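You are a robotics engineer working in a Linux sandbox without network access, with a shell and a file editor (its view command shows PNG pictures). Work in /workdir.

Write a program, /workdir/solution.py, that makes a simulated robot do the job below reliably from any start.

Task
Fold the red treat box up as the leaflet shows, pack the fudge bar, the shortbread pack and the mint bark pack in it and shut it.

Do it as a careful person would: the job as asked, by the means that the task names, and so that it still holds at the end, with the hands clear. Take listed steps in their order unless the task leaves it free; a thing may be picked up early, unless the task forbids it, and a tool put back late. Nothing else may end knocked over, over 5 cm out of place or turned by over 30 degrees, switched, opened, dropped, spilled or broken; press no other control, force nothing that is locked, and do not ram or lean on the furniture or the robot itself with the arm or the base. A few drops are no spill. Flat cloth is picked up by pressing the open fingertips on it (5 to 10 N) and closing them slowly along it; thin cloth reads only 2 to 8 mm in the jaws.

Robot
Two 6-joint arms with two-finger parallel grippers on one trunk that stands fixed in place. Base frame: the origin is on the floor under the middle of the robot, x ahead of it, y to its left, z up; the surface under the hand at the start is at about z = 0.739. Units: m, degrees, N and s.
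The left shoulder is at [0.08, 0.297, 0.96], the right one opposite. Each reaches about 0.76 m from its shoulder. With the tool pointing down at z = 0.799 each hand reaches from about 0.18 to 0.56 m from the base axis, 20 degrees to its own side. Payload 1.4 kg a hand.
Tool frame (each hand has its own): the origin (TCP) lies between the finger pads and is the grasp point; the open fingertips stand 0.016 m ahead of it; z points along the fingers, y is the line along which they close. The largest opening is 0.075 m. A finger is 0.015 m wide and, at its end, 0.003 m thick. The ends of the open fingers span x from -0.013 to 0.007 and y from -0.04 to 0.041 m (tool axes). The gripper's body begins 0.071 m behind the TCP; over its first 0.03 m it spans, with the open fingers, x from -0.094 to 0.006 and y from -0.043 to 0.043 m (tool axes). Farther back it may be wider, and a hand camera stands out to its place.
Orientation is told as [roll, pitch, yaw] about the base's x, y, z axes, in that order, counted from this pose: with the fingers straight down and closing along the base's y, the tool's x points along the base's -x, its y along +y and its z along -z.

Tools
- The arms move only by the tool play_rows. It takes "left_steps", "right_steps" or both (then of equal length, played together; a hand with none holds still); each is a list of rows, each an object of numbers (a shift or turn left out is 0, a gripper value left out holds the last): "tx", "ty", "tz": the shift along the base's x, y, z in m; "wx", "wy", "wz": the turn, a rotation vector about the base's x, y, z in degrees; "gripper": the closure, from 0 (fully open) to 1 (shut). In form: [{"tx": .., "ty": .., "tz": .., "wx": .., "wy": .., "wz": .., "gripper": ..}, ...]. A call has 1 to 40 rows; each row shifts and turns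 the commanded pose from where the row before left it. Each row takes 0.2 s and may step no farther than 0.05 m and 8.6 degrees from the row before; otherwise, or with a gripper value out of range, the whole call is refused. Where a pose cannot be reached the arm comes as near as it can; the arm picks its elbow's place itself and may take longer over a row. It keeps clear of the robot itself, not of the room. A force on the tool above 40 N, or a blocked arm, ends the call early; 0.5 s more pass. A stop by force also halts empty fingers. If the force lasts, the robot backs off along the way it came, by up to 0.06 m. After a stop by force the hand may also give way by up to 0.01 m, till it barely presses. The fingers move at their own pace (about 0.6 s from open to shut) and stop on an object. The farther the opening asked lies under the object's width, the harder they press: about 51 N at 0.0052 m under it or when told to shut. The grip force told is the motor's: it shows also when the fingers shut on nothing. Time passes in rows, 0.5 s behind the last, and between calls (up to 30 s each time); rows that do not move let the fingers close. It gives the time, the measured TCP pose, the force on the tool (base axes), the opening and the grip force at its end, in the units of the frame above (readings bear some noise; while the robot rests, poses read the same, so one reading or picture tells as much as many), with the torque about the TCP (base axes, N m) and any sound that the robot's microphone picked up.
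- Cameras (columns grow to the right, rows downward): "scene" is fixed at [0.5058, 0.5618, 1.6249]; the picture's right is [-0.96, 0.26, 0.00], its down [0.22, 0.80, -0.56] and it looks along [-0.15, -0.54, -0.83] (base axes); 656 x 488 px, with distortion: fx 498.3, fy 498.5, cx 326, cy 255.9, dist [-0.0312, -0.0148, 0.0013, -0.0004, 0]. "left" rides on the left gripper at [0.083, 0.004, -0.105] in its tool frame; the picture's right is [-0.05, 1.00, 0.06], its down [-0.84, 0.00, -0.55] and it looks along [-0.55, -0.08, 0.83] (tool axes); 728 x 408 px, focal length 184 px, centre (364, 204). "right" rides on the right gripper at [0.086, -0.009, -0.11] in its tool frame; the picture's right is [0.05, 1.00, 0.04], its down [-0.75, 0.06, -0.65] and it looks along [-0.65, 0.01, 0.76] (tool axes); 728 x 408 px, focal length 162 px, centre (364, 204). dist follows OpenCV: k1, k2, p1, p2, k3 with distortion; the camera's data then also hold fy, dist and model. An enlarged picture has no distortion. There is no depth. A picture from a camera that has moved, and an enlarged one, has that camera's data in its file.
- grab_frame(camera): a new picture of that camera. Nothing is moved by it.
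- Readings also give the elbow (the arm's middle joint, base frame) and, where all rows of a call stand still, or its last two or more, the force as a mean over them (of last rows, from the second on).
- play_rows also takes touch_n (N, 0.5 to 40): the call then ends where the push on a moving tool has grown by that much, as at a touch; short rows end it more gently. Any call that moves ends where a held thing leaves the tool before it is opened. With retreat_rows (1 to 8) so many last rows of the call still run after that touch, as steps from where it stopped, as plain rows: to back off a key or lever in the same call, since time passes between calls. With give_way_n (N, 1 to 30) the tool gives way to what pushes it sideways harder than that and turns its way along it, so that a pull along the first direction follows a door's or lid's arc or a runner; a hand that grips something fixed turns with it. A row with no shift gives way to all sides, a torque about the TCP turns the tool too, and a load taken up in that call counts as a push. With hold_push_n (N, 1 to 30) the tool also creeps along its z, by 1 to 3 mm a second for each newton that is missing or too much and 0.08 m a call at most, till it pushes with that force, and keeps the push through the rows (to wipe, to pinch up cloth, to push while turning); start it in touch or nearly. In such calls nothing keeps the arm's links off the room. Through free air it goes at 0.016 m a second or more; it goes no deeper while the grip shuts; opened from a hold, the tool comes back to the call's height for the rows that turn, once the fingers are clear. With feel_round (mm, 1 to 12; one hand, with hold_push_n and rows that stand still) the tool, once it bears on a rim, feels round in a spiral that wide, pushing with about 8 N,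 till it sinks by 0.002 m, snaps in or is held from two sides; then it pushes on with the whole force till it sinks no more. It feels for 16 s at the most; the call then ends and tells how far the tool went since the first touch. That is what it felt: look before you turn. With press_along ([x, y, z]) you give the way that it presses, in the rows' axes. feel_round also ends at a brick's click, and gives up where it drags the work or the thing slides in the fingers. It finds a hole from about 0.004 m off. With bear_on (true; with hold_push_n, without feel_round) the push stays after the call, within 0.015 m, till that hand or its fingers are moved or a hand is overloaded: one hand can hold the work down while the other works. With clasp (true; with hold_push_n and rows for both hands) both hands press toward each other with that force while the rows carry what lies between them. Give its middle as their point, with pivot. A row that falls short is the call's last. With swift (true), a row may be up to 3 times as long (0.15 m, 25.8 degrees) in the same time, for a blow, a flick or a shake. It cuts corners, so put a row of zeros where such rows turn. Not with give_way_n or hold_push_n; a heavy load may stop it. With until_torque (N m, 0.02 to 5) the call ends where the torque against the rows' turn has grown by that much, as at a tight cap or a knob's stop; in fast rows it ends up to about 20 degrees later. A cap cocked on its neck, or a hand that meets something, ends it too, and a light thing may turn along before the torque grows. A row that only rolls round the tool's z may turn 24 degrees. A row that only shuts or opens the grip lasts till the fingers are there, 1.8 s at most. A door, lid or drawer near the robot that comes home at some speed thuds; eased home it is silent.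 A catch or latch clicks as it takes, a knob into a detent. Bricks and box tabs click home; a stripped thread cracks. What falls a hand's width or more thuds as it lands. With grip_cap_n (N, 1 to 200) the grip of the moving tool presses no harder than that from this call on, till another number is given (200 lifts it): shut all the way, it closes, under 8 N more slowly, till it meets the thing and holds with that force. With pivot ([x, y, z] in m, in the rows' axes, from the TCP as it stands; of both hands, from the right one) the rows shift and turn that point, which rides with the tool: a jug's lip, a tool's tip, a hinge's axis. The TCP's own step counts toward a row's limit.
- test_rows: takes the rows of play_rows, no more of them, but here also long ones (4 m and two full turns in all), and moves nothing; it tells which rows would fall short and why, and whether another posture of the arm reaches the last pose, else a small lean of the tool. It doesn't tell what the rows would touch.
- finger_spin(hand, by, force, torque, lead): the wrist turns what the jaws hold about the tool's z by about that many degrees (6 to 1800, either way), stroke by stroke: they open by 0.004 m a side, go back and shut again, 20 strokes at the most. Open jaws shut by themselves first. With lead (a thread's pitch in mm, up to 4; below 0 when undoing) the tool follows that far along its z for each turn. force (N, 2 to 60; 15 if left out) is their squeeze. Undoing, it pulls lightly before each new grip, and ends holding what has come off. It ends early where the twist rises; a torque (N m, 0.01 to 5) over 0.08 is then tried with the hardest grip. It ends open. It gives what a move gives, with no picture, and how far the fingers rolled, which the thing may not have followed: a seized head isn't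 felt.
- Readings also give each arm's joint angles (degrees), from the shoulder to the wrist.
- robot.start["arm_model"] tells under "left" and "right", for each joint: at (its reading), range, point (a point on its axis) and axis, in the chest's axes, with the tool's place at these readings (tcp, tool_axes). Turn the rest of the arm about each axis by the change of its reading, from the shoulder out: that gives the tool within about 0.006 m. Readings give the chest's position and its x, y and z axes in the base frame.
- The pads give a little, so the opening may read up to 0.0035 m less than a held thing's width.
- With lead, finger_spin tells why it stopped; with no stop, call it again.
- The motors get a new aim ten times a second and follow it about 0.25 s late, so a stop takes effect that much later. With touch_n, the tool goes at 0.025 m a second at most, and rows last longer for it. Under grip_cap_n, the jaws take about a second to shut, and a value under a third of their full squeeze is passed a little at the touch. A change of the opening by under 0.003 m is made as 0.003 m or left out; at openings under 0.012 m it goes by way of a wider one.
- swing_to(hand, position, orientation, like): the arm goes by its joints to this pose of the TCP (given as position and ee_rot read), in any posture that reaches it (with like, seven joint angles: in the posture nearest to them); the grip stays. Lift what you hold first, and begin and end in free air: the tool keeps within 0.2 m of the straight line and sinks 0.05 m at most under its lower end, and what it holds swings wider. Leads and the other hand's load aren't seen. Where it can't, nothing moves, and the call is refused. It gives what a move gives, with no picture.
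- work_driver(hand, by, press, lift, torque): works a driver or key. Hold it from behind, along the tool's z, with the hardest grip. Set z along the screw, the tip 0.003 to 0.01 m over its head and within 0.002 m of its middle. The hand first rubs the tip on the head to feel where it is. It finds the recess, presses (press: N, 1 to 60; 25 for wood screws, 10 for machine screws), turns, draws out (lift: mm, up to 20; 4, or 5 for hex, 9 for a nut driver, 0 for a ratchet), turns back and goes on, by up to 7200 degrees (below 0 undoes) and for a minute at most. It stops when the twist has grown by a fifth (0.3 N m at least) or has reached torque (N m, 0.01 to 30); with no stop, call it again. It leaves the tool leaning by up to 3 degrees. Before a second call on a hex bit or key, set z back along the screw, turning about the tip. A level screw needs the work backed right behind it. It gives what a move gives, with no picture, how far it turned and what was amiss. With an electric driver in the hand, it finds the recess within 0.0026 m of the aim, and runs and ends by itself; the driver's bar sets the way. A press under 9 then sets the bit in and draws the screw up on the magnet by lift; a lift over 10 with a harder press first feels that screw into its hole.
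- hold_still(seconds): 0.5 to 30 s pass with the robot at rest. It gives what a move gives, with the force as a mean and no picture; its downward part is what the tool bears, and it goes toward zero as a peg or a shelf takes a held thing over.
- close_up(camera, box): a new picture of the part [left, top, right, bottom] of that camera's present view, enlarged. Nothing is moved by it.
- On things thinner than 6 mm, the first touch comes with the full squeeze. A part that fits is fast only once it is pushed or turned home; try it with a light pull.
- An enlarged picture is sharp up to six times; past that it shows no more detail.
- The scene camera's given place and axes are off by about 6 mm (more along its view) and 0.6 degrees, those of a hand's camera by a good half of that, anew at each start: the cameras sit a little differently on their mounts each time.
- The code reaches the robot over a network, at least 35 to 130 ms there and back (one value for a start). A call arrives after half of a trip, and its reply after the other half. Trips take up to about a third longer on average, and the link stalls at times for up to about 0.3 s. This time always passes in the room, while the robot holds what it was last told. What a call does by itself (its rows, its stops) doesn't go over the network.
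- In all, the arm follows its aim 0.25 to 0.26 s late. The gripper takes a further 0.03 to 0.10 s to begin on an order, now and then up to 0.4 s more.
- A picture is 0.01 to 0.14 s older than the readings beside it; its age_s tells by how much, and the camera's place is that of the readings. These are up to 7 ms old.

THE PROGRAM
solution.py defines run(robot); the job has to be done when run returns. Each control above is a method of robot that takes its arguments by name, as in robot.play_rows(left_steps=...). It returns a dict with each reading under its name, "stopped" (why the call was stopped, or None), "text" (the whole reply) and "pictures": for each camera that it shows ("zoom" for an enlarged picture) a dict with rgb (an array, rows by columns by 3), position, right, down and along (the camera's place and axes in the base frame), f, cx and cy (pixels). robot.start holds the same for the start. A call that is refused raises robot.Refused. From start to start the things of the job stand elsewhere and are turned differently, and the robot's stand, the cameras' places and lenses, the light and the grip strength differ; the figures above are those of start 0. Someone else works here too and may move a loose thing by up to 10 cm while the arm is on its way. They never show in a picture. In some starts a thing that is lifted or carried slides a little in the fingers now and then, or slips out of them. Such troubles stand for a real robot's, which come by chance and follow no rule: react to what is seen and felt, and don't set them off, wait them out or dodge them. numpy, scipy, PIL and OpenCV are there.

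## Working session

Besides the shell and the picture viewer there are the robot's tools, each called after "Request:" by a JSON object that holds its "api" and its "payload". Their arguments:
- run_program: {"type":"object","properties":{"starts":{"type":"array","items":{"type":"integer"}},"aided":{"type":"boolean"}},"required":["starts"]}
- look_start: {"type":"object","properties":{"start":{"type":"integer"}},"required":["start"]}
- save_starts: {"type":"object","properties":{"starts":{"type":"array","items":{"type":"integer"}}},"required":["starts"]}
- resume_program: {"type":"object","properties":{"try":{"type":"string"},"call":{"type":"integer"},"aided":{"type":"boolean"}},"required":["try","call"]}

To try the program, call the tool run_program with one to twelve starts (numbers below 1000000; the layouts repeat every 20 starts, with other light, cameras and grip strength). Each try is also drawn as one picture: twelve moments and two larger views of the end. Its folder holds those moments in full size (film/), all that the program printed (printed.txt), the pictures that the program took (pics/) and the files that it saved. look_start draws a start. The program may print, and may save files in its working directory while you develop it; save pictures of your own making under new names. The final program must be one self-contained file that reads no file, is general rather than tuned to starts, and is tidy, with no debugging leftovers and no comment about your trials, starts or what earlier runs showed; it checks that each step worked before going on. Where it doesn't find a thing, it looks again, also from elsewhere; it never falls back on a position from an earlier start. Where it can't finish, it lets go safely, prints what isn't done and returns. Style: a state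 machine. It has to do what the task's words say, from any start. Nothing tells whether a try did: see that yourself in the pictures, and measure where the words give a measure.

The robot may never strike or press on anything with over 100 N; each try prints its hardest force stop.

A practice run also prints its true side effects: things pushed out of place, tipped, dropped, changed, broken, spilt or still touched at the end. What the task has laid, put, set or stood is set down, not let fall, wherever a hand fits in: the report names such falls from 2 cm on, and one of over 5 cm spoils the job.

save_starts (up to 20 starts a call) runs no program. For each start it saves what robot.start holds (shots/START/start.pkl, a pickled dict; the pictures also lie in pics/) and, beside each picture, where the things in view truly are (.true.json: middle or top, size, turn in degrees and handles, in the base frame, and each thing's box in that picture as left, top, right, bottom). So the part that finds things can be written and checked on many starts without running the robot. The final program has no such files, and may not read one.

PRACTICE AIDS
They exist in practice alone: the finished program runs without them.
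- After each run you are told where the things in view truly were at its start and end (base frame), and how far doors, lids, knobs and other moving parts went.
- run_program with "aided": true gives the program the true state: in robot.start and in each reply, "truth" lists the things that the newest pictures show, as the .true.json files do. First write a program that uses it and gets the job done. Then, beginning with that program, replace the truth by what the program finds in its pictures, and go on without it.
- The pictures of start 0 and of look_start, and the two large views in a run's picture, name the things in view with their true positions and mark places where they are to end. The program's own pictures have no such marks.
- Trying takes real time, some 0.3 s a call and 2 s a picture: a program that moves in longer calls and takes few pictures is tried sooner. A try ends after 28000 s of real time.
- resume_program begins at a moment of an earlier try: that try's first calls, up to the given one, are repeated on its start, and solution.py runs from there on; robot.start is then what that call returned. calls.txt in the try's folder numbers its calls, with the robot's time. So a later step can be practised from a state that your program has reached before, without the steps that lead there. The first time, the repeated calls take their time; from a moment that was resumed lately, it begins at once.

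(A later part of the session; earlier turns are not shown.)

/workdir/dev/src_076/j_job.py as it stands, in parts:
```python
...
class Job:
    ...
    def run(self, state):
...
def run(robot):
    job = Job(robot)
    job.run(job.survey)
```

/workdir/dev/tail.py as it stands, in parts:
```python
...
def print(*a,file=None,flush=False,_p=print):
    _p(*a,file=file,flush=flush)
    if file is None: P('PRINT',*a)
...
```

```bash
cd /workdir && cat src/b_box.py | head -70; cat src/c_arm.py
```

```text
# The blank in its own frame, in mm: u across, v from the front wall to the lid, w up.
HALF_CARD = 1.5


def mirrored(outline):
    return [(-u, v) for u, v in reversed(outline)]


def symmetric(half):
    return half + mirrored(half)


def build_panels():
    """name: (parent, a point on the crease, the crease's axis, anticlockwise outline)"""
    east, west = (1, 0, 0), (-1, 0, 0)
    panels = {
        'base': (None, None, None, symmetric([(86.5, -91.6), (86.5, 91.6)])),
        'front': ('base', (0, -91.6), west, symmetric([(88, -140.5), (88, -96), (86.5, -91.6)])),
        'top': ('front', (0, -140.5), west, symmetric([(84.5, -147.5), (84.5, -140.5)])),
        'inner': ('top', (0, -147.5), west, symmetric(
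            [(29.5, -194.2), (33, -197.2), (63.5, -197.2), (67, -194.2), (81, -194.2), (84.5, -147.5)])),
        'back': ('base', (0, 91.6), east, symmetric([(86.5, 91.6), (86.5, 140.7)])),
        'lid': ('back', (0, 140.7), east, symmetric([(82.2, 140.7), (82.2, 313.8)])),
        'flap': ('lid', (0, 313.8), east, symmetric([(77, 313.8), (65.5, 354)])),
    }
    right = {
        'side': ('base', (86.5, 0), (0, -1, 0),
                 [(86.5, -88.3), (135.6, -88.3), (135.6, 88.3), (86.5, 88.3)]),
        'front ear': ('side', (0, -88.3), west,
                      [(90, -147.2), (123.8, -147.2), (133.7, -127.7), (133.7, -88.3), (90, -88.3)]),
        'back ear': ('side', (0, 88.3), east,
                     [(90, 88.3), (133.7, 88.3), (133.7, 124.8), (123.8, 144.3), (90, 144.3)]),
        'wing': ('lid', (82.2, 0), (0, -1, 0),
                 [(82.2, 147), (90, 149), (98, 153.7), (106.5, 163), (115, 176), (122.8, 191.5),
                  (122.8, 290.5), (82.2, 306.5)]),
    }
    for name, (parent, (u, v), axis, outline) in right.items():
        panels[name + '+'] = (parent + '+' * (parent == 'side'), (u, v), axis, outline)
        panels[name + '-'] = (parent + '-' * (parent == 'side'), (-u, v), (axis[0], -axis[1], 0),
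                              mirrored(outline))
    return panels


PANELS = build_panels()
CREASES = list(PANELS)[1:]


def lineage(name):
    """A panel and the panels that it hangs on."""
    return [name] + lineage(PANELS[name][0]) if name else []


def panel_poses(angles):
    """Pose of each panel in the box frame (m) for the given crease angles (degrees)."""
    poses = {}
    for name, (parent, point, axis, _) in PANELS.items():
        poses[name] = np.eye(4) if parent is None else \
            poses[parent] @ about(np.r_[point, 0] * MM, axis, angles.get(name, 0.0))
    return poses


def build_surfaces(spacing=5.0):
    """Each panel's bounding planes and which of them show bare card; points and tangents along its outline."""
    slabs, rim = {}, []
    for index, (name, panel) in enumerate(PANELS.items()):
        outline = np.array(panel[3])
        corners = np.sort(cv2.convexHull(outline.astype(np.float32), returnPoints=False).ravel())
        planes, bare = [(0, 0, 1, HALF_CARD * MM), (0, 0, -1, HALF_CARD * MM)], [False, False]


HANDS = ('left', 'right')
OTHER = {'left': 'right', 'right': 'left'}
TIP = 0.016
FULL_OPENING = 0.075


# The arm as capsules, in mm: link, two ends, radius.
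LIMBS = np.array([(3, 7, 0, 12, -50, 0, -59, 8), (3, 3, 56, -83, 3, -56, -83, 6), (3, -92, 64, -76, -92, -64, -76, 8),
                  (3, -45, 0, -120, -45, 0, -168, 31), (3, -8, 0, -118, 98, 0, -122, 10),
                  (2, 27, 0, 14, 73, 0, -4, 32), (2, 72, 0, 22, -3, 0, 62, 31), (2, 9, 1, 62, 9, -1, 62, 48),
                  (1, 30, 0, 61, 250, 0, 55, 33), (0, 0, 0, 0, 0, 0, 264, 36)])
LIMB_BEADS = 0, 0, 0, 3, 9, 3, 3, 1, 10, 9
TRUNK_FRONT = 0.162
PLATE_HEIGHTS = 0.82, 0.85


def segment_distance(a0, a1, b0, b1):
    u, v, w = a1 - a0, b1 - b0, a0 - b0
    uu, uv, vv, uw, vw = ((x * y).sum(-1) for x, y in ((u, u), (u, v), (v, v), (u, w), (v, w)))
    s = np.clip((uv * vw - vv * uw) / (uu * vv - uv * uv + 1e-14), 0, 1)
    t = np.clip((uv * s + vw) / vv, 0, 1)
    s = np.clip((uv * t - uw) / uu, 0, 1)
    return np.linalg.norm(w + s[..., None] * u - t[..., None] * v, axis=-1)


def limb_ends(chain, q):
    """Both ends of every capsule, shaped (..., capsule, 2, 3)."""
    frames = np.stack(chain.links(q), axis=-3)[..., LIMBS[:, 0], :, :]
    ends = LIMBS[:, 1:7].reshape(-1, 2, 3) * MM
    return ends @ np.swapaxes(frames[..., :3, :3], -1, -2) + frames[..., None, :3, 3]


def arms_clearance(one, other):
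    a, b = one[..., :, None, :, :], other[..., None, :, :, :]
    distance = segment_distance(a[..., 0, :], a[..., 1, :], b[..., 0, :], b[..., 1, :])
    return (distance - (LIMBS[:, 7, None] + LIMBS[:, 7]) * MM).min(axis=(-1, -2))


def trunk_clearance(ends):
    """How far hand and wrist keep from the plate that the arms stand on, and from the shoulders above it."""
    x, y, z = np.moveaxis(ends[..., :8, :, :], -1, 0)
    ahead, above = x - TRUNK_FRONT + np.maximum(np.abs(y) - 0.42, 0) * 3, z - 0.905
    plate = np.hypot(np.maximum(ahead, 0), np.maximum(above, 0)) + np.minimum(np.maximum(ahead, above), 0)
    return (np.minimum(plate, ahead + 0.07) - LIMBS[:8, 7, None] * MM).min(axis=(-1, -2))


class Arm:
    """One arm: its readings, its commanded pose and the errors that lie between them and the truth.

    Poses that the rest of the program deals in are true poses of the fingertip frame, which is the
    tool frame moved to the end of the fingers."""
    # Base shift and tilt, joint offsets, sag per N m, camera shift and tilt, posture-bound rest.
    ERROR_MEAN = np.r_[np.zeros(12), np.radians([0, 0.03, 0.06, 0.6, 0.6, 0.6]), np.zeros(12)]
    ERROR_SPREAD = np.r_[[0.006] * 3, np.radians([0.8, 1.0, 0.3]), np.radians([1, 1.2, 1.2, 1.5, 2, 1.5]),
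                         np.radians([0.001, 0.05, 0.08, 0.2, 0.4, 0.4]), [0.004, 0.003, 0.008],
                         np.radians([0.4] * 3), [0.0009] * 3, np.radians([0.2] * 3)]
    FRICTION_LAG = np.radians([0.35, 0.55, 0.27, 0.58, 0.62, 0.6])
    LAG_PER_NM = np.radians([0, 0.055, 0.12, 0.28, 0.2, 0])
    STIFFNESS = np.array([78.0, 76.0, 74.0, 9.0, 9.0, 9.0])
    WEIGHTS = 9.81 * np.array([0, 1.47, 0.98, 0.47, 0.40, 0.6])
    MASS_SHARES = np.diag([1, 0.5, 0.5, 0.3, 0, 0]) + np.diag([0, 0.5, 0.5, 0.7, 1], 1)

    def __init__(self, name, start):
        self.name = name
        self.chain = Chain(start['arm_model'][name], start['chest position'])
        self.errors = self.ERROR_MEAN.copy()
        self.push = np.zeros(6)
        self.lead = np.zeros(6)
        self.read(start)
        self.commanded = self.reading.copy()
        self.aim = self.q.copy()
        self.jaws = self.opening
        self.mount = inverse(self.reading) @ View(start['pictures'][name]).told

    def read(self, reply):
        turned = Rotation.from_euler('xyz', reply[self.name + '_ee_rot'], degrees=True).as_matrix()
        self.reading = pose(turned @ TOOL_DOWN, reply[self.name + '_position'])
        self.q = self.chain.solve(self.reading)[0]
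        self.force = np.array(reply[self.name + '_contact_force'])
        self.opening = reply[self.name + '_opening']

    def gravity_torque(self, q):
        tool, points, axes = self.chain.axes(q)
        centres = self.MASS_SHARES @ points
        centres[..., 5, :] = apply(tool, [-0.04, 0, -0.075])
        outward = np.triu(np.ones((6, 6))) * self.WEIGHTS
        lever = outward @ centres - points * outward.sum(axis=1)[:, None]
        return lever[..., 0] * axes[..., 1] - lever[..., 1] * axes[..., 0]

    def push_torque(self, q, push):
        """Joint torques for a push: a force and where it acts in the fingertip frame."""
        tool, points, axes = self.chain.axes(q)
        contact = apply(tool, [0, 0, TIP]) + (tool[..., :3, :3] @ push[..., 3:, None])[..., 0]
        return (np.cross(axes, contact[..., None, :] - points) * push[..., None, :3]).sum(axis=-1)

    def strain(self, q, push):
        """How far the joints must be sent beyond q for a push."""
        return self.push_torque(q, push) / self.STIFFNESS

    def loaded(self):
        """The joint readings less what the links give under the present push."""
        return self.q - self.push_torque(self.q, self.push) * self.ERROR_MEAN[12:18]

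    def lag(self, q):
        return self.FRICTION_LAG + self.LAG_PER_NM * np.abs(self.gravity_torque(q))

    def wrist_pose(self, q, errors=None):
        e = self.errors if errors is None else errors
        bent = self.chain.forward(q + e[6:12] + e[12:18] * self.gravity_torque(q))
        shoulder = self.chain.root - 0.041 * UP
        tilt = rotvec_matrix(e[3:6])
        return pose(tilt, shoulder - tilt @ shoulder + e[:3]) @ bent @ pose(rotvec_matrix(e[27:30]), e[24:27])

    def camera_pose(self, errors=None):
        e = self.errors if errors is None else errors
        shifted = pose(rotvec_matrix(e[21:24]) @ self.mount[:3, :3], self.mount[:3, 3] + e[18:21])
        return self.wrist_pose(self.loaded(), e) @ shifted

    def tip_pose(self, q=None):
        return self.wrist_pose(self.loaded() if q is None else q) @ pose(None, [0, 0, TIP])

    def joints_for(self, target):
        """Joint readings at which the fingertips are truly at the target, and their room."""
        q, room = self.chain.solve(target @ pose(None, [0, 0, -TIP]))
        for _ in range(3):
            q, room = self.chain.solve(target @ inverse(self.tip_pose(q)) @ self.chain.forward(q))
        return q, room
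```

```bash
cd /workdir && grep -v '^do' runs/077_start7/out.txt | cut -c1-170 | sed -n 1,70p
```

```text
look 0 srl 0.91 0.35 (316 -109 -33) 1s
look 7 slr 0.90 (318 -111 -33) 0s
look 14 slr 0.91 (318 -111 -33) 0s
look 21 slr 0.89 (318 -112 -33) 0s
look 28 slr 0.87 (317 -111 -33) 0s
pack 28 mbp 0.82 (262 -456 151) err (-1 -3 1) true (268 -460 151)
pack 28 sp 1.11 (682 200 79) err (-5 4 0) true (691 205 79)
pack 28 fb 1.16 (362 240 39) err (2 0 -180) true (367 240 -141)
look 34 sl 0.92 (319 -112 -33) 0s
look 38 sl 0.94 (320 -111 -33) 0s
look 42 sl 0.93 (320 -111 -33) 0s
look 46 sl 0.93 (320 -112 -33) 0s
look 50 sl 0.93 (320 -112 -33) 0s
look 54 sl 0.94 (320 -112 -33) 0s
look 61 sr 0.95 (320 -111 -34) 0s
look 65 sr 0.90 (320 -111 -34) 0s
look 69 sr 0.88 (320 -111 -34) 0s
look 73 sr 0.92 (320 -111 -34) 0s
look 77 sr 0.89 (320 -111 -34) 0s
look 81 sr 0.92 (320 -111 -34) 0s
MARK 81 Fold:side+
ACT 81 t104 Fold:side+ R(66 0 2)z(0 0 -100)x(0 -100 0)-0
look 85 sr 0.80 0.80 0.80 0.18 (320 -111 -34) 1s
look 95 sr 0.73 0.73 0.73 0.21 (318 -110 -34) side+~18/17 1s
ACT 95 t129 Fold:side+ R(65 0 2)z(0 0 -100)x(0 -100 0)-0
look 106 sr 0.75 0.75 0.76 0.22 (318 -110 -34) side+~32/32 1s
ACT 106 t149 Fold:side+ R(60 0 2)z(0 0 -100)x(0 -100 0)-0
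look 119 sr 0.83 (318 -110 -34) side+~62/61 fe+~-1/0 be+~0/0 0s
ACT 119 t173 Fold:side+ R(42 0 2)z(0 0 -100)x(0 -100 0)-0
look 134 sr 0.83 (318 -110 -34) side+~82/82 fe+~-7/-6 be+~-5/-6 0s
ACT 134 t198 Fold:side+ R(36 0 2)z(0 0 -100)x(0 -100 0)-0
look 148 sr 0.84 (319 -111 -34) side+~86/86 fe+~-12/-11 be+~-10/-11 0s
RE SetAside:fb Drag:_(395 -35 0) 10s
MARK 148 SetAside:fb
ACT 148 t222 SetAside:fb L(-238 467 92)z(0 0 -100)x(-30 -95 0)-1
pack 154 fb 1.22 (368 238 38) err (1 2 180) true (367 240 -141)
pack 169 fb 1.23 (382 408 18) err (2 3 180) true (379 412 -161)
MARK 169 Drag:_
ACT 169 t266 Drag:_ R(92 164 75)z(-6 26 -96)x(-2 -97 -26)-1
look 175 sr 0.88 (319 -111 -34) 0s
look 182 sr 0.88 (396 -38 -1) 0s
MARK 182 Fold:side-
ACT 182 t283 Fold:side- R(-67 0 2)z(0 17 -98)x(0 -98 -17)-1
look 186 sr 0.83 (395 -38 -1) 0s
look 196 sr 0.84 (394 -38 -1) side-~-3/0 0s
ACT 196 t308 Fold:side- R(-66 0 2)z(0 17 -98)x(0 -98 -17)-1
look 208 sr 0.85 (392 -39 -2) side-~-2/0 0s
ACT 208 t331 Fold:side- R(-66 0 2)z(0 17 -98)x(0 -98 -17)-1
look 220 sr 0.83 (390 -40 -2) side-~-2/0 0s
ACT 220 t353 Fold:side- R(-66 0 2)z(0 17 -98)x(0 -98 -17)-1
look 232 sr 0.83 (388 -40 -2) side-~-2/0 0s
ACT 232 t376 Fold:side- R(-66 0 2)z(0 0 -100)x(0 -100 0)-0
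look 244 sr 0.78 0.78 0.78 0.21 (390 -40 -2) side-~25/21* 1s
look 248 sr 0.82 0.81 0.81 0.21 (390 -40 -2) side-~19/21 1s
ACT 248 t403 Fold:side- R(-64 0 2)z(0 17 -98)x(0 -98 -17)-1
look 252 sr 0.80 0.80 0.81 0.09 (390 -40 -2) 1s
look 261 sr 0.82 (390 -40 -2) side-~27/30 0s
ACT 261 t426 Fold:side- R(-62 0 2)z(0 17 -98)x(0 -98 -17)-1
look 272 sr 0.81 0.81 0.80 0.13 (389 -40 -2) side-~34/37* 1s
look 276 sr 0.84 (390 -40 -2) side-~35/37 0s
ACT 276 t451 Fold:side- R(-58 0 2)z(0 17 -98)x(0 -98 -17)-1
look 280 sr 0.81 0.80 0.81 0.06 (389 -40 -2) 1s
look 290 sr 0.86 (388 -41 -2) side-~62/60 fe-~-6/0* be-~-5/0* 0s
ACT 290 t475 Fold:side- R(-42 0 2)z(0 17 -98)x(0 -98 -17)-1
look 304 sr 0.86 (387 -41 -2) side-~81/79 fe-~-7/-4* be-~-8/-4* 0s
PRINT Not done: fold a side wall up; fold a front ear in; fold a front ear in; ease the inner wall off the table; raise the front wall and roll the inner wall over; fold 
END 308 t507 be-=-4 side+=86 fe+=-11 front=0 side-=79 top=-0 back=-0 wing-=0 inner=-0 be+=-11 lid=-0 fe-=-4 wing+=0 flap=0
```

```bash
cd /workdir && awk '/^MARK 690/{p=1} p' runs/077_start8/out.txt | cut -c1-170 | head -70
```

```text
MARK 690 Shut:_
ACT 690 t1288 Shut:_ L(0 6 53)z(0 0 -100)x(-100 0 0)-8 R(0 -79 55)z(26 0 -97)x(-97 0 -26)-1
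look 696 sr 0.89 (421 72 5) 0s
do 698 R(2 -97 36) e(2 1 2) F(-3 -2 0)
do 704 L(-2 13 79) e(-2 0 -2) F(-4 2 -1) lid=70 back=90
do 707 R(-2 -128 53) e(-2 -3 -2) F(5 3 0)
do 708 L(-3 13 80) e(-3 1 -1) F(-3 3 0) R(-2 -104 52) e(-2 -4 -3) F(-7 -9 0) flap=64
do 709 L(-3 13 80) e(-3 1 -1) F(2 0 1) R(-5 -83 48) e(-5 -4 -7) F(7 2 -2) B(423 83 4) flap=78
do 713 L(-3 12 80) e(-3 2 5) F(6 2 10) B(423 86 4)
do 714 L(-3 12 79) e(-3 4 11) F(1 4 13) flap=76
do 715 L(-3 13 72) e(-3 7 13) F(0 4 14) flap=54 lid=79 back=86
do 716 L(-3 11 51) e(-3 5 -4) F(2 0 7) R(-4 -105 49) e(-4 -10 -11) F(8 3 -2) flap=-7 lid=92
do 717 R(-1 -111 96) e(-1 -1 -4) F(-2 1 -3) flap=-10
do 720 L(-4 10 50) e(-4 4 -1) F(0 5 18) be-=89
do 721 L(-1 11 98) e(-1 4 -5) F(0 0 -5) flap=5 lid=70
look 725 sl 0.86 (420 85 3) back~50/84? lid~56/56 flap~7/5* 1s
ACT 725 t1356 Shut:_ L(0 6 53)z(0 0 -100)x(-100 0 0)-9 R(0 -79 55)z(26 0 -97)x(-97 0 -26)-1
look 729 sr 0.90 (420 85 3) 0s
do 731 R(2 -98 34) e(2 0 0) F(5 1 -2) lid=56 be-=87 back=51 be+=87
NOTE ['stopped in row 3 (left hand): the force on the tool passed its limit at 48 N (the readings are from after the stop); the commanded pose is now the mea']
do 736 L(4 24 145) e(0 0 0) F(1 2 6) B(426 76 3) wing-=84 lid=59 wing+=91
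PRINT Setback in act: a hand fell short of its path.
look 744 sl 0.89 (423 83 4) back~58/60 lid~63/61 flap~9/6 wing-~90/84* 1s
ACT 744 t1391 Shut:_ L(0 6 53)z(0 0 -100)x(-100 0 0)-9 R(0 -79 55)z(26 0 -97)x(-97 0 -26)-1
look 750 sr 0.88 (422 83 4) wing-~90/84* 0s
do 752 R(2 -99 33) e(2 -1 -1) F(-5 -2 4) B(425 84 4) back=60
NOTE ['stopped in row 3 (left hand): the force on the tool passed its limit at 46 N (the readings are from after the stop); the commanded pose is now the mea']
do 757 L(6 26 142) e(0 0 0) F(1 2 6) B(429 73 3) wing+=87
PRINT Setback in act: a hand fell short of its path.
look 765 sl 0.81 0.82 0.81 0.28 (425 79 5) back~58/60 lid~62/60 flap~12/6 wing-~89/84 4s
PRINT Not done: shut the lid
END 769 t1441 wing-=84 flap=6 lid=61 be-=87 inner=90 top=90 back=60 fe-=90 front=89 wing+=86 side-=89 fe+=90 be+=87 side+=89
```

```bash
cd /workdir && for r in 076_start1 077_start19; do awk '/^MARK.*Shut/{p=1} p' runs/$r/out.txt | cut -c1-170 | head -30; grep 'flap~' runs/$r/out.txt | head -5 | cut -c1-120; done; grep 'flap~' runs/077_start8/out.txt | head -5 | cut -c1-120; ls runs/077_start8 | grep -v pkl; ls runs/077_start8/pics | tail -8
```

```text
MARK 690 Shut:_
ACT 690 t1194 Shut:_ R(0 6 53)z(-26 0 -97)x(97 0 -26)-8 L(0 -79 55)z(0 0 -100)x(100 0 0)-0
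look 696 sl 0.92 (394 5 178) flap~57/53* 0s
do 698 L(0 -99 33) e(0 -1 -1) F(-4 1 0)
do 704 R(1 12 79) e(1 0 -1) F(1 2 0) back=90 lid=70
do 707 L(1 -124 54) e(1 1 -1) F(-6 3 0)
do 708 R(2 12 79) e(2 0 -1) F(3 4 0) L(2 -102 54) e(2 -2 -1) F(7 -6 0) flap=64
do 709 R(2 13 80) e(2 1 0) F(1 4 3) L(2 -90 49) e(2 -11 -6) F(-7 0 -2) flap=81
do 713 R(3 13 82) e(3 3 7) F(-1 3 10) flap=94 lid=66
do 714 R(2 9 67) e(2 1 -1) F(0 3 6) lid=79
do 715 R(2 9 57) e(2 2 -2) F(1 4 6) back=87 flap=90 lid=88
do 716 R(1 8 49) e(1 2 -6) F(-2 -1 4) L(4 -94 58) e(4 1 -2) F(-7 3 -3) flap=86 lid=93
do 717 L(2 -107 98) e(2 3 -2) F(1 1 -3)
do 720 R(1 8 46) e(1 1 -5) F(-1 2 15) be-=90
do 721 R(-2 9 98) e(-2 3 -5) F(1 0 -3)
look 725 sr 0.63 0.62 0.62 0.00 (395 3 177) back~88/88?* lid~92/95?* flap~88/85?* 3s
look 729 sr 0.92 (394 4 178) back~88/88 lid~94/95 flap~88/85* 1s
END 733 t1282 side+=90 fe+=90 be+=90 front=89 back=88 side-=90 top=87 inner=92 fe-=90 be-=90 wing+=89 flap=85 lid=95 wing-=90
look 540 sr 0.96 (396 5 178) flap~29/28 0s
look 551 sr 0.92 (396 4 178) flap~56/53 0s
look 574 sr 0.82 0.81 0.81 0.08 (395 5 178) back~16/16 flap~57/53 1s
look 696 sl 0.92 (394 5 178) flap~57/53* 0s
look 725 sr 0.63 0.62 0.62 0.00 (395 3 177) back~88/88?* lid~92/95?* flap~88/85?* 3s
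MARK 718 Shut:_
ACT 718 t1285 Shut:_ L(0 6 53)z(26 0 -97)x(-97 0 -26)-3 R(0 -79 55)z(0 0 -100)x(-100 0 0)-0
look 724 sr 0.97 (417 -48 2) 0s
do 726 R(-3 -99 31) e(-3 -1 -3) F(-5 1 2)
do 732 L(-2 12 79) e(-2 0 -1) F(-6 3 0) back=90 lid=71
do 735 R(-1 -126 55) e(-1 -1 0) F(4 0 2)
do 736 L(-2 12 80) e(-2 0 -1) F(-5 5 2) R(-3 -103 52) e(-3 -3 -3) F(-8 -5 0) flap=63
do 737 L(-4 12 81) e(-4 0 0) F(-4 6 4) R(-3 -91 48) e(-3 -12 -7) F(10 -1 0) flap=78
do 741 L(-3 11 82) e(-3 1 7) F(0 2 8) B(421 -41 2) flap=98
do 742 L(-2 9 65) e(-2 0 -3) F(1 3 6) back=88 lid=84 flap=92
do 743 L(-2 7 51) e(-2 0 -8) F(1 0 5) lid=93 flap=87
do 744 L(-1 7 48) e(-1 1 -6) F(-1 1 5) R(-3 -92 57) e(-3 3 -3) F(7 2 -3)
do 745 R(-4 -106 97) e(-4 4 -3) F(-1 0 -4) be-=90
do 748 L(-2 6 48) e(-2 -1 -3) F(1 3 16)
do 749 L(1 9 99) e(1 3 -4) F(-2 0 -4)
look 753 sl 0.95 (418 -44 2) back~89/88? lid~97/95? flap~88/85* 1s
END 753 t1352 side-=90 fe-=90 wing-=90 be-=89 front=89 top=88 back=88 inner=91 lid=95 flap=85 side+=90 wing+=90 be+=84 fe+=90
look 581 sl 0.96 (416 -37 2) flap~27/28 be-~91/85 0s
look 593 sl 0.95 (416 -37 2) flap~58/56 be-~90/85 0s
look 753 sl 0.95 (418 -44 2) back~89/88? lid~97/95? flap~88/85* 1s
look 553 sl 0.91 (392 93 -12) flap~20/26* 0s
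look 557 sl 0.95 (393 93 -12) flap~31/26 0s
look 570 sl 0.96 (393 93 -12) flap~48/48 0s
look 725 sl 0.86 (420 85 3) back~50/84? lid~56/56 flap~7/5* 1s
look 744 sl 0.89 (423 83 4) back~58/60 lid~63/61 flap~9/6 wing-~90/84* 1s
calls.txt
film
film.png
out.txt
pics
printed.txt
solution.py
807_zoom.json
807_zoom.png
808_right.json
808_right.png
823_zoom.json
823_zoom.png
824_left.json
824_left.png
```

```bash
cd /workdir && awk '/^MARK 182/{p=1} p' runs/077_start7/out.txt | cut -c1-120 | head -52
```

```text
MARK 182 Fold:side-
ACT 182 t283 Fold:side- R(-67 0 2)z(0 17 -98)x(0 -98 -17)-1
look 186 sr 0.83 (395 -38 -1) 0s
do 189 R(-104 0 6) e(0 0 -1) F(0 -1 -1)
do 190 R(-108 0 -2) e(-4 0 -2) F(3 0 25)
do 191 R(-105 -2 -2) e(-4 -2 -2) F(-1 -1 23) o66/14 B(397 -37 -1)
do 192 R(-102 -1 -1) e(-1 -1 -1) F(-3 4 22) o66/14
do 193 R(-92 -5 16) e(1 -5 -3) F(-10 -1 22) o50/0
do 194 R(-103 -4 65) e(1 1 -2) F(-2 0 -4)
look 196 sr 0.84 (394 -38 -1) side-~-3/0 0s
ACT 196 t308 Fold:side- R(-66 0 2)z(0 17 -98)x(0 -98 -17)-1
do 201 R(-103 0 6) e(1 0 0) F(0 1 2)
do 202 R(-108 0 -2) e(-4 0 -2) F(4 4 22)
do 203 R(-105 -1 -2) e(-4 -1 -2) F(-2 0 23) o67/12 B(395 -38 -1)
do 204 R(-103 -1 -1) e(-2 -1 -1) F(-4 1 20) o67/12
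do 205 R(-92 -4 17) e(0 -4 -3) F(-11 -2 24) o51/0
do 206 R(-103 -4 63) e(1 1 -4) F(-1 -1 -2)
look 208 sr 0.85 (392 -39 -2) side-~-2/0 0s
ACT 208 t331 Fold:side- R(-66 0 2)z(0 17 -98)x(0 -98 -17)-1
do 213 R(-103 0 6) e(1 0 0) F(1 0 -2)
do 214 R(-108 -1 -2) e(-4 -1 -2) F(5 1 24)
do 215 R(-105 -3 -2) e(-4 -3 -2) F(-1 0 23) o67/13 B(393 -38 -1)
do 216 R(-103 -3 -1) e(-2 -3 -1) F(-4 2 21) o67/13
do 217 R(-93 -6 17) e(0 -6 -3) F(-11 -2 23) o50/0
do 218 R(-103 -4 64) e(1 1 -3) F(-1 0 -3)
look 220 sr 0.83 (390 -40 -2) side-~-2/0 0s
ACT 220 t353 Fold:side- R(-66 0 2)z(0 17 -98)x(0 -98 -17)-1
do 225 R(-104 -3 4) e(0 -3 -2) F(0 -1 -4)
do 226 R(-108 0 -3) e(-4 0 -2) F(3 2 24)
do 227 R(-105 -1 -2) e(-4 -1 -2) F(0 -1 23) o67/15
do 228 R(-102 -1 -1) e(-2 -1 -1) F(-3 3 20) o67/14
do 229 R(-92 -4 17) e(1 -4 -3) F(-10 -1 23) o50/0
do 230 R(-103 -3 65) e(1 1 -2) F(-1 0 -3)
look 232 sr 0.83 (388 -40 -2) side-~-2/0 0s
ACT 232 t376 Fold:side- R(-66 0 2)z(0 0 -100)x(0 -100 0)-0
do 237 R(-103 -1 6) e(1 -1 0) F(-1 -4 1)
do 238 R(-107 -2 -3) e(-3 -2 -3) F(3 0 23)
do 239 R(-102 -1 -2) e(-1 -1 -2) F(-3 -1 23) o68/14 B(390 -39 -2)
do 240 R(-103 -3 -2) e(-2 -3 -2) F(-5 0 20) o68/14
do 241 R(-100 -5 19) e(-7 -5 -1) F(-8 0 22) o53/7 B(393 -39 -1) side-=44
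do 242 R(-110 -3 64) e(2 0 -3) F(-1 0 -3) side-=21
look 244 sr 0.78 0.78 0.78 0.21 (390 -40 -2) side-~25/21* 1s
look 248 sr 0.82 0.81 0.81 0.21 (390 -40 -2) side-~19/21 1s
ACT 248 t403 Fold:side- R(-64 0 2)z(0 17 -98)x(0 -98 -17)-1
look 252 sr 0.80 0.80 0.81 0.09 (390 -40 -2) 1s
do 255 R(-101 0 7) e(1 0 0) F(0 -1 0)
do 256 R(-105 -3 -3) e(-4 -3 -4) F(1 1 22)
do 257 R(-103 -4 -2) e(-5 -4 -3) F(0 0 22) o60/9
do 258 R(-96 -6 17) e(-9 -6 0) F(-9 -1 23) o52/4 side-=64
do 259 R(-106 -2 65) e(2 1 -2) F(-1 0 -4) side-=30
look 261 sr 0.82 (390 -40 -2) side-~27/30 0s
ACT 261 t426 Fold:side- R(-62 0 2)z(0 17 -98)x(0 -98 -17)-1
```

```bash
cd /workdir && awk '/^MARK/{p=1} p' runs/077_start4/out.txt | cut -c1-100 | grep -v '^look.*) [01]s$' | head -60
```

```text
MARK 80 Fold:side-
why [('right', '(-66 28 2)', '(1 0 1 1 1)', '(12 -14 8 258 109)'), ('left', '(-66 -55 2)', '(2 0 2 2
RE 0s
ACT 80 t115 Fold:side- L(-66 28 2)z(0 0 -100)x(0 -100 0)-27
do 89 L(-102 27 6) e(2 -1 0) F(-2 2 1) B(259 230 -177)
do 90 L(-102 27 2) e(2 -1 3) F(3 2 27)
do 91 L(-102 28 3) e(-2 0 3) F(-2 1 22) o67/13 B(262 230 -177)
do 92 L(-102 29 2) e(-1 1 2) F(-6 1 23) o67/14
do 93 L(-99 30 17) e(-2 2 2) F(-9 0 21) o63/11 side-=34
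do 94 L(-111 32 65) e(-2 0 -2) F(1 0 -4) side-=12
look 96 sl 0.79 0.78 0.77 0.20 (263 228 -177) side-~17/12 1s
ACT 96 t149 Fold:side- L(-65 28 2)z(0 0 -100)x(0 -100 0)-24
do 101 L(-102 28 8) e(1 0 0) F(-1 1 1)
do 102 L(-100 27 4) e(3 -1 3) F(-1 1 24)
do 103 L(-96 29 4) e(3 1 3) F(-2 -1 22) o68/6
do 104 L(-92 29 17) e(2 1 3) F(-4 0 26) o63/9 side-=46
do 105 L(-104 31 66) e(-2 1 -2) F(2 0 -4) side-=20
look 107 sl 0.81 0.80 0.81 0.20 (263 228 -177) side-~24/20 1s
ACT 107 t168 Fold:side- L(-63 28 2)z(0 0 -100)x(0 -100 0)-24
do 112 L(-101 29 8) e(-1 1 0) F(-2 1 0)
do 113 L(-99 29 4) e(1 1 3) F(-3 2 25)
do 114 L(-97 30 5) e(1 2 4) F(-2 1 22) o61/12
do 115 L(-92 31 16) e(-3 3 4) F(-6 -1 24) o55/5 side-=54
do 116 L(-106 31 66) e(-1 1 -2) F(1 0 -3) side-=24
look 118 sl 0.82 (263 228 -177) side-~30/24 0s
ACT 118 t187 Fold:side- L(-61 28 2)z(0 0 -100)x(0 -100 0)-25
do 123 L(-98 28 7) e(0 0 0) F(-3 2 -3)
do 124 L(-95 28 4) e(3 0 3) F(-4 2 26)
do 125 L(-92 28 5) e(3 0 4) F(-2 0 23) o67/6
do 126 L(-88 29 17) e(0 1 4) F(-4 0 25) o57/3 side-=62
do 127 L(-104 30 66) e(-2 1 -2) F(2 1 -4) side-=29
look 129 sl 0.81 0.81 0.81 0.20 (263 227 -177) side-~37/29 1s
ACT 129 t205 Fold:side- L(-58 28 2)z(0 0 -100)x(0 -100 0)-25
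do 134 L(-96 28 7) e(0 0 0) F(-4 2 -1)
do 135 L(-93 27 5) e(2 -1 4) F(0 0 25)
do 136 L(-90 28 5) e(2 0 4) F(-5 1 22) o67/8
do 137 L(-86 30 17) e(-4 2 5) F(-7 -1 21) o52/4 side-=68
do 138 L(-84 31 15) e(-8 3 6) F(-8 -2 22) o39/0 B(259 230 -177) side-=81
do 139 L(-78 29 9) e(-3 0 2) F(-5 -3 28) o29/0 side-=93
do 140 L(-106 31 65) e(-2 1 -2) F(0 0 -3) side-=47
look 142 sl 0.82 (260 227 -177) side-~49/47 fe-~0/0* be-~3/0 0s
ACT 142 t227 Fold:side- L(-50 28 2)z(0 0 -100)x(0 -100 0)-28
do 147 L(-88 29 8) e(0 1 0) F(-3 1 -2)
do 148 L(-85 28 5) e(3 0 4) F(0 -1 24)
do 149 L(-78 28 4) e(7 0 4) F(-1 0 22) o59/3 side-=58
do 150 L(-72 28 15) e(4 0 3) F(-5 0 27) o50/0 side-=90
do 151 L(-65 27 11) e(4 -1 2) F(-4 0 28) o38/0 side-=105
do 152 L(-89 29 66) e(-2 1 -2) F(0 0 -3) side-=54
look 154 sl 0.81 0.81 0.27 0.21 (260 227 -177) side-~56/54 fe-~0/0* be-~3/0 2s
ACT 154 t246 Fold:side- L(-46 55 2)z(0 0 -100)x(0 -100 0)-34
do 158 L(-84 55 7) e(0 0 0) F(3 -1 0)
do 159 L(-82 56 5) e(2 1 4) F(-1 1 26)
do 160 L(-73 55 4) e(7 0 4) F(0 0 24) o55/2 side-=66
do 161 L(-70 56 16) e(2 1 3) F(-5 0 25) o52/0 side-=91
do 162 L(-63 55 11) e(3 0 1) F(-5 0 27) o41/0 side-=105
do 163 L(-85 55 66) e(-2 1 -1) F(2 0 -3) side-=57
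look 165 sl 0.83 (260 227 -177) side-~58/57 fe-~0/0* be-~3/0 0s
ACT 165 t266 Fold:side- L(-45 55 2)z(0 0 -100)x(0 -100 0)-34
do 170 L(-82 56 7) e(0 1 0) F(-2 2 0)
do 171 L(-80 55 5) e(2 0 4) F(-3 3 26)
```

```bash
cd /workdir && cat > dev/folds.py <<'E'
"""folds.py run... : per fold the rounds (hand, lean, result)"""
import sys,glob,re,math
for r in sys.argv[1:]:
  for f in sorted(glob.glob(f'/workdir/runs/{r}*/out.txt')):
    out={};cur=None
    for l in open(f):
        m=re.match(r'ACT \d+ t\d+ Fold:(\S+) ([LR])\((.*?)\)z\((.*?)\)x\((.*?)\)(\S+)',l)
        if m:
            cur=m[1]; z=[int(k) for k in m[4].split()]; lean=round(math.degrees(math.atan2(math.hypot(z[0],z[1]),-z[2]))/10)
            out.setdefault(cur,[]).append([m[2]+(str(lean) if lean else '')+('!' if float(m[6])<-5 else ''),'?'])
        elif l.startswith('ACT'): cur=None
        elif cur and l.startswith('look'):
            m=re.search(re.escape(cur)+r'~(-?\d+)/(-?\d+)',l)
            if m: out[cur][-1][1]=m[2]
    print(f.split('/')[-2],' | '.join(k+' '+' '.join(f'{a}:{b}' for a,b in v) for k,v in out.items()))
E
python3 dev/folds.py 075 076 077
```

```text
075_start1 side- L:19 L:27 L:34 L:34 L:63 L:85 L:88 | side+ R1:22 R1:32 R1:57 L2:79 L2:86
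076_start1 inner L1:5 L1:8 | wing+ R:28 R:61 R:84 R:90 | wing- R:17 R:30 R:77 R:90 | flap R1:28 R1:53
077_start19 side+ R:12 R:18 R:29 R:37 R:61 R:81 R:86 | side- R1:21 R1:33 R1:63 L2:80 R2:87 | inner R1:6 R1:9 | wing+ L:19 L:39 L:84 L:90 | wing- L:27 L:65 L:89 L:93 | flap L1:28 L1:56
077_start4 side- L!:12 L!:20 L!:24 L!:29 L!:47 L!:54 L!:57 L!:59 L!:79
077_start7 side+ R:17 R:32 R:61 R:82 R:86 | side- R1:0 R1:0 R1:0 R1:0 R:21 R1:30 R1:37 R1:60 R1:79
077_start8 side+ L:13 L:15 L:29 L:58 L:77 L:86 | side- L:23 L:33 L:64 L1:81 L:89 | inner L1:6 | wing+ L:14 L:38 L:90 L:94 | wing- L2:26 L2:63 L3!:90 | flap L1:26 L1:48
```

```bash
cd /workdir && cat src/f_eye.py
```

```text
# Turns steps at quarter pixels into the blurred slopes that a camera shows at half pixels.
EDGE_BLUR = np.exp(-(np.arange(-3.875, 4, 0.25)[:, None] - np.arange(-4, 4.1, 0.5)) ** 2 / 1.28) / 4


def body_spheres(arm, q, opening):
    """Spheres that cover all that a camera can see of an arm."""
    centres, radii = (part[:len(HAND_SPHERES)] for part in arm_spheres(arm, q, opening))
    ends = limb_ends(arm.chain, q)
    limbs = np.concatenate([np.linspace(*ends[n], count) for n, count in enumerate(LIMB_BEADS)])
    true_from_read = arm.wrist_pose(q) @ inverse(arm.chain.forward(q))
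    return np.r_[centres, apply(true_from_read, limbs)], np.r_[radii, np.repeat(LIMBS[:, 7] * MM, LIMB_BEADS)]


def blocked(origin, rays, centres, radii):
    """Which of the unit rays meet one of the spheres; spheres round the origin do not count."""
    ways = (centres - origin).astype(np.float32)
    grazing = (ways * ways).sum(axis=1) - radii ** 2
    apart = grazing > 0.04 ** 2
    return (rays.astype(np.float32) @ ways[apart].T > np.sqrt(grazing[apart]).astype(np.float32)).any(axis=-1)


def behind_trunk(origin, rays):
    """Which of the rays meet the plate that the arms stand on."""
    hidden = False
    for height in PLATE_HEIGHTS:
        reach = (height - origin[..., 2]) / np.minimum(rays[..., 2], -1e-6)
        x, y = origin[..., 0] + reach * rays[..., 0], origin[..., 1] + reach * rays[..., 1]
        hidden |= (reach > 0) & (x < TRUNK_FRONT + 0.018) & (np.abs(y) < 0.43)
    return hidden


def plane_grid(middle, cells, cell):
    steps = np.arange(-cells, cells + 1) * cell
    return middle + np.stack(np.broadcast_arrays(steps[None], steps[:, None], 0), axis=-1)


def tint(colours, grey):
    """How far colours differ from a grey in hue and saturation, and the logarithm of their brightness against it."""
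    logs = np.log(colours / grey.astype(np.float32) + 0.08)
    return np.hypot(logs[..., 0] - logs[..., 1], logs[..., 2] - logs[..., 1]), logs[..., 1]


def commonest(colours):
    colour = np.median(colours, axis=0) + 1
    for share in (70, 50):
        off, bright = tint(colours, colour)
        distance = off + 0.2 * np.abs(bright)
        colour = colours[distance <= np.percentile(distance, share)].mean(axis=0) + 1e-3
    return colour


class Sight(View):
    """A picture made ready for measuring: where the robot is in it, and how much of each pixel is red card."""
    COARSE = 4

    def __init__(self, camera, picture, tracker):
        super().__init__(picture)
        self.camera = camera
        self.pose = tracker.camera_pose(self)
        nudges = np.eye(len(tracker.x[tracker.PART[camera]])) * 1e-4
        self.response = np.array([gap(self.pose, tracker.camera_pose(self, nudge)) for nudge in nudges]).T * 1e4
        columns, rows = ((np.arange(n // self.COARSE) + 0.5) * self.COARSE - 0.5 for n in self.size)
        rays = self.rays(np.stack(np.meshgrid(columns, rows), axis=-1))
        self.free = 1 - behind_trunk(self.pose[:3, 3], rays).astype(np.float32)
        for hand, arm in tracker.arms.items():
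            centres, radii = body_spheres(arm, arm.loaded(), arm.opening)
            self.free[blocked(self.pose[:3, 3], rays, centres, radii + (0.005 if hand == camera else 0.008))] = 0
        self.adapted = False
        self.learn_colours(np.array([200.0, 85.0, 75.0]), np.array([85.0, 78.0, 75.0]))

    def learn_colours(self, card, table):
        self.card, self.table = card, table
        shares = self.rgb[..., :2].astype(np.float32) @ np.linalg.inv([card[:2], table[:2]]).astype(np.float32)
        self.cover = np.clip(shares[..., 0] / np.maximum(shares.sum(axis=-1), 0.08), 0, 1)

    def shows(self, pixels):
        return self.inside(pixels) & (sample(self.free, (pixels + 0.5) / self.COARSE - 0.5) > 0.99)

    def evidence(self, pixels):
        """From -1 for no card to 1 for card; 0 where the picture does not tell."""
        return np.clip(sample(self.cover, pixels) * 4 - 2, -1, 1) * self.shows(pixels)

    def adapt(self, frames):
        """Takes the colours of card and table from where they are expected."""
        points = plane_grid(apply(frames[0], [0, 0.07, 0]), 24, 0.015).reshape(-1, 3)
        pixels = self.project(points)
        red = cast(frames, self.pose[:3, 3], points - self.pose[:3, 3]) > 0
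        colours, evidence = sample(self.rgb, pixels).astype(float), self.evidence(pixels)
        lit = self.shows(pixels) & (colours[:, 0] > 40)
        card, table = colours[lit & red & (evidence > -1)], colours[lit & ~red & (evidence == -1)]
        if min(len(card), len(table)) > 30:
            self.learn_colours(np.median(card, axis=0), commonest(table))
            self.adapted = True


class Fit(NamedTuple):
    """share: how many of the expected edge points were found where the fitted box has them."""
    share: float
    x: np.ndarray
    cov: np.ndarray
    expected: np.ndarray
    found: np.ndarray

    def shows(self, crease):
        n = CREASES.index(crease)
        found = self.found[RIM_MOVED_BY[self.expected, n]]
        return found.sum() > max(6, 0.55 * len(found)) and np.diag(self.cov)[Tracker.ANGLES][n] < math.radians(2.5) ** 2


class Tracker:
    """An iterated Kalman filter that fits the box, and the errors of arms and cameras, to edges in pictures."""
    PART = {'left': slice(0, 30), 'right': slice(30, 60), 'scene': slice(60, 66)}
    PLACE, ANGLES = slice(66, 70), slice(70, 84)
    FLEETING = np.r_[24:30, 54:60]
    SEARCHES = None, (0.13, range(-12, 13, 3)), (0.6, range(-90, 90, 4)), (0.6, range(90, 270, 4))

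    def __init__(self, arms, height):
        self.arms = arms
        self.x = np.r_[Arm.ERROR_MEAN, Arm.ERROR_MEAN, np.zeros(6), 0.4, 0, height, 0, np.zeros(14)]
        spread = np.r_[Arm.ERROR_SPREAD, Arm.ERROR_SPREAD, [0.008] * 3, [0.009] * 3, [0.01] * 18]
        self.cov = np.diag(spread ** 2)
        self.firm = {}
        for hand, arm in arms.items():
            arm.errors = self.x[self.PART[hand]]

    @property
    def box(self):
        return pose(spin(2, self.x[69]), self.x[66:69])

    @box.setter
    def box(self, T):
        self.x[[66, 67, 69]] = T[0, 3], T[1, 3], math.atan2(T[1, 0], T[0, 0])

    @property
    def angles(self):
        return dict(zip(CREASES, np.degrees(self.x[self.ANGLES]).tolist()))

    def expect(self, angles):
        self.x[self.ANGLES] = np.radians(list({**self.angles, **angles}.values()))

    def frames(self):
        return panel_frames(self.box, self.angles)

    def camera_pose(self, sight, change=0.0):
        errors = self.x[self.PART[sight.camera]] + change
        if sight.camera in self.arms:
            return self.arms[sight.camera].camera_pose(errors)
        return pose(rotvec_matrix(errors[3:]) @ sight.told[:3, :3], sight.told[:3, 3] + errors[:3])

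    def tip_spread(self, hand, q):
        """The variance of the fingertips' place against the box, for a stack of joint angles."""
        arm = self.arms[hand]
        jacobian = np.zeros((len(q), 3, len(self.x)))
        jacobian[..., 66:69] = -np.eye(3)
        for n, nudge in enumerate(np.eye(30)[:24] * 1e-4, self.PART[hand].start):
            jacobian[..., n] = (arm.wrist_pose(q, arm.errors + nudge) - arm.wrist_pose(q))[:, :3, 3] * 1e4
        return ((jacobian @ self.cov) * jacobian).sum(axis=(1, 2))

    def locate(self, sights, reach, turns, cell=0.005):
        """Slides and turns the box's silhouette over the table, and puts the box where it fits best."""
        cells, more = 70, int(reach / cell)
        middle, frames = apply(self.box, [0, 0.075, 0]), self.frames()
        scores = np.zeros((len(turns), 2 * more + 1, 2 * more + 1), np.float32)
        for sight in sights:
            origin = sight.pose[:3, 3]
            shape = cast(frames, origin, plane_grid(middle, cells, cell) - origin)
            shape -= cv2.GaussianBlur(shape, (0, 0), 4)
            evidence = sight.evidence(sight.project(plane_grid(middle, cells + more, cell)))
            for score, angle in zip(scores, turns):
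                turned = cv2.warpAffine(shape, cv2.getRotationMatrix2D((cells, cells), -angle, 1), shape.shape)
                score += cv2.matchTemplate(evidence, turned, cv2.TM_CCORR)
        n, row, column = np.unravel_index(scores.argmax(), scores.shape)
        shift = np.array([column - more, row - more, 0]) * cell
        self.box = pose(None, shift) @ about(middle, UP, turns[n]) @ self.box

    def scan(self, sights, ranges):
        """Tries some creases at all angles in their ranges, and keeps those that best explain the pictures."""
        step = (2.0, 5.0, 12.0)[len(ranges) - 1]
        trials = np.array(list(itertools.product(*(np.arange(low, high + 1, step) for low, high in ranges.values()))))
        frames = [panel_frames(self.box, {**self.angles, **dict(zip(ranges, trial))}) for trial in trials]
        swept = np.concatenate([rim_points(f)[moved_by(ranges)] for f in frames])
        scores = -240 * (((trials - [self.angles[name] for name in ranges]) / np.ptp(trials, axis=0)) ** 2).sum(axis=1)
        for sight in sights:
            pixels = sight.project(swept)
            seen = sight.inside(pixels)
            area = np.zeros(sight.cover.shape, np.uint8)
            if seen.sum() > 20:
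                cv2.fillConvexPoly(area, cv2.convexHull(pixels[seen].astype(np.int32)), 1)
                pixels = np.argwhere(cv2.dilate(area, np.ones((7, 7))))[:, ::-1]
                stride = len(pixels) // 9000 + 1
                rays, evidence = sight.rays(pixels[::stride]), sight.evidence(pixels[::stride])
                scores += [stride * cast(f, sight.pose[:3, 3], rays) @ evidence for f in frames]
        self.expect(dict(zip(ranges, trials[scores.argmax()])))

    def edges(self, sight, frames, chosen, narrowing):
        """How far across the expected edges the real ones lie: Jacobian, offsets, pixel size, search range."""
        origin, points = sight.pose[:3, 3], rim_points(frames)
        pixels = sight.project(points)
        across = np.cross(unit(points - origin), (frames[RIM_PANEL, :3, :3] @ RIM_TANGENT[..., None])[..., 0])
        chosen = np.flatnonzero(chosen & sight.shows(pixels) & sight.inside(pixels, 6) & (np.linalg.norm(across, axis=1) > 0.25))
        points, pixels, across = points[chosen], pixels[chosen], unit(across[chosen])
        way = sight.project(points + across * MM) - pixels
        size = MM / np.linalg.norm(way, axis=1)
        rays = (points - origin)[:, None] + (across * size[:, None])[:, None] * np.arange(-4, 4.1, 0.25)[:, None]
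        slopes = np.diff(cast(frames, origin, rays), axis=1) @ EDGE_BLUR
        strong = (slopes[:, 4:-4] ** 2).sum(axis=1) > 0.1
        if not strong.any():
            return np.zeros((0, len(self.x) + 4))
        chosen, points, pixels, across, way, size, slopes = (a[strong] for a in (chosen, points, pixels, across, way, size, slopes))

        jacobian = np.zeros((len(points), len(self.x)))
        jacobian[:, self.PART[sight.camera]] = -np.c_[across, np.cross(points - origin, across)] @ sight.response
        jacobian[:, self.PLACE] = np.c_[across, np.cross(points - frames[0, :3, 3], across)[:, 2]]
        for n, (T, name) in enumerate(zip(frames[1:], CREASES)):
            hinge, axis = apply(T, np.r_[PANELS[name][1], 0] * MM), T[:3, :3] @ PANELS[name][2]
            jacobian[:, self.ANGLES.start + n] = RIM_MOVED_BY[chosen, n] * (np.cross(points - hinge, across) @ axis)

        spread = np.sqrt(((jacobian @ self.cov) * jacobian).sum(axis=1)) / size
        ranges = np.maximum(np.minimum(2.5 * spread, 36) * narrowing, 2.5)
        steps = np.arange(-int(2 * ranges.max()) - 8.5, int(2 * ranges.max()) + 9) / 2
        lines = pixels[:, None] + unit(way)[:, None] * steps[:, None]
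        real = np.diff(sample(sight.cover, lines), axis=1) * sight.shows(lines)[:, 1:]
        match = np.einsum('nsk,nk->ns', np.lib.stride_tricks.sliding_window_view(real, 17, axis=1), slopes)
        match /= (slopes ** 2).sum(axis=1, keepdims=True)
        offsets = (np.arange(match.shape[1]) - match.shape[1] // 2) / 2
        best = (np.minimum(match, 0.6 + 0.1 * match) - 0.5 * (offsets / ranges[:, None]) ** 2)[:, 1:-1].argmax(axis=1) + 1
        before, peak, after = (match[np.arange(len(best)), best + n] for n in (-1, 0, 1))
        offset = offsets[best] + np.clip((after - before) / np.maximum(4 * (2 * peak - before - after), 1e-6), -0.7, 0.7)
        return np.c_[jacobian, np.where(peak > 0.3, offset, np.nan) * size, size, ranges * size, chosen]

    def refine(self, sights, leave_out=(), rounds=6):
        """Returns the new covariance, and for all expected edge points their index and whether they were found."""
        chosen = ~moved_by(leave_out)
        prior, known = self.x.copy(), np.linalg.inv(self.cov)
        for n in range(rounds):
            frames = self.frames()
            rows = np.concatenate([self.edges(sight, frames, chosen, 0.55 ** n) for sight in sights])
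            found = np.isfinite(rows[:, -4])
            jacobian, (offset, size, ranges, _) = rows[found, :-4], rows[found, -4:].T
            noise = np.hypot(0.22 * ranges, 0.3 * MM)
            step, miss = np.zeros(len(self.x)), 0.3 * offset
            for _ in range(5):
                weighted = jacobian.T / (4 * (noise ** 2 + miss ** 2) * (1 + (miss / noise / 3) ** 2))
                normal = known + weighted @ jacobian
                step = np.linalg.solve(normal, weighted @ offset + known @ (prior - self.x))
                miss = offset - jacobian @ step
            self.x += step
            for sight in sights:
                sight.pose = self.camera_pose(sight)
        found[found] = np.abs(miss) < size + 0.7 * MM
        self.miss = miss / size  # DEV
        return np.linalg.inv(normal), rows[:, -1].astype(int), found

    def renew(self, places, spread):
        self.cov[places, :] = self.cov[:, places] = 0
        self.cov[places, places] = np.square(spread)

    def fit(self, sights, doubts, search, drift):
        """Fits the box from where it is expected, or from where a coarse search puts it."""
        for sight in sights:
            sight.pose = self.camera_pose(sight)
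        if search:
            self.locate(sights, *search)
        for sight in sights:
            sight.adapt(self.frames())
        doubted = [name for ranges in doubts for name in ranges]
        bent = [abs(angle) > 1.5 or name in doubted for name, angle in self.angles.items()]
        self.x[self.ANGLES] *= bent
        self.expect(self.firm)
        spreads = np.select([[name in self.firm for name in CREASES], bent], [1, 4], 0.05)
        self.renew(self.FLEETING, np.tile(Arm.ERROR_SPREAD[24:], 2))
        self.cov[[66, 67, 69], [66, 67, 69]] += np.square([drift, drift, 4 * drift])
        self.renew(np.r_[self.ANGLES], np.radians(spreads))
        if doubts:
            self.refine(sights, doubted, 4)
            for ranges in doubts:
                self.scan(sights, ranges)
        cov, expected, found = self.refine(sights)
        return Fit(found.sum() / (len(found) + 10), self.x.copy(), cov, expected, found)

    def observe(self, sights, doubts=(), lost=False, drift=0.005):
        """Takes over the best fit, if the pictures bear it out. doubts: ranges of creases that have changed."""
        x, cov, fits = self.x.copy(), self.cov, []
        for search in self.SEARCHES[2 * lost:]:
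            self.x[:], self.cov = x, cov.copy()
            fits.append(self.fit(sights, doubts, search, 0.005 if search else drift))
            if fits[-1].share > 0.82 and not lost:
                break
        best = max(fits, key=lambda fit: fit.share)
        self.fits = fits  # DEV
        self.x[:], self.cov = (best.x, best.cov) if best.share > 0.6 else (x, cov)
        for sight in sights:
            sight.pose = self.camera_pose(sight)
        self.rest = self.x[self.FLEETING].copy()  # DEV
        self.x[self.FLEETING] = 0
        return best if best.share > 0.6 else None
```

```bash
cd /workdir && cat > dev/touch.py <<'E'
import sys,glob,re
for r in sys.argv[1:]:
  for f in sorted(glob.glob(f'/workdir/runs/{r}*/out.txt')):
    out={};cur=None
    for l in open(f):
        m=re.match(r'ACT \d+ t\d+ Fold:(\S+) ([LR])',l)
        if m: cur=m[1]+m[2]; n=0
        elif l.startswith('ACT'): cur=None
        elif cur and l.startswith('do'):
            n+=1
            if n==2: out.setdefault(cur,[]).append(re.search(r'e\((.*?)\)',l)[1].split()[2])
    print(f.split('/')[-2],' | '.join(k+' '+' '.join(v) for k,v in out.items()))
E
python3 dev/touch.py 075 076 077
```

```text
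075_start1 side-L -2 -3 -4 0 -3 -4 -4 | side+R -2 -3 -3 | side+L -4 -4
076_start1 innerL -1 -1 | wing+R -3 -3 -3 -3 | wing-R -2 -3 -3 -3 | flapR -2 -2
077_start19 side+R -1 -1 0 0 1 1 1 | side-R 1 0 -1 -2 | side-L -1 | innerR 1 1 | wing+L -1 -2 -2 -2 | wing-L 0 -1 -1 -1 | flapL -1 -2
077_start4 side-L 3 3 3 3 4 4 4 4 4
077_start7 side+R 0 0 0 0 -1 | side-R -2 -2 -2 -2 -3 -4 -4 -4 -4
077_start8 side+L 2 2 2 2 2 2 | side-L 0 1 0 -2 0 | innerL 0 | wing+L -1 -2 -2 -2 | wing-L 1 -2 -1 | flapL 0 -1
```

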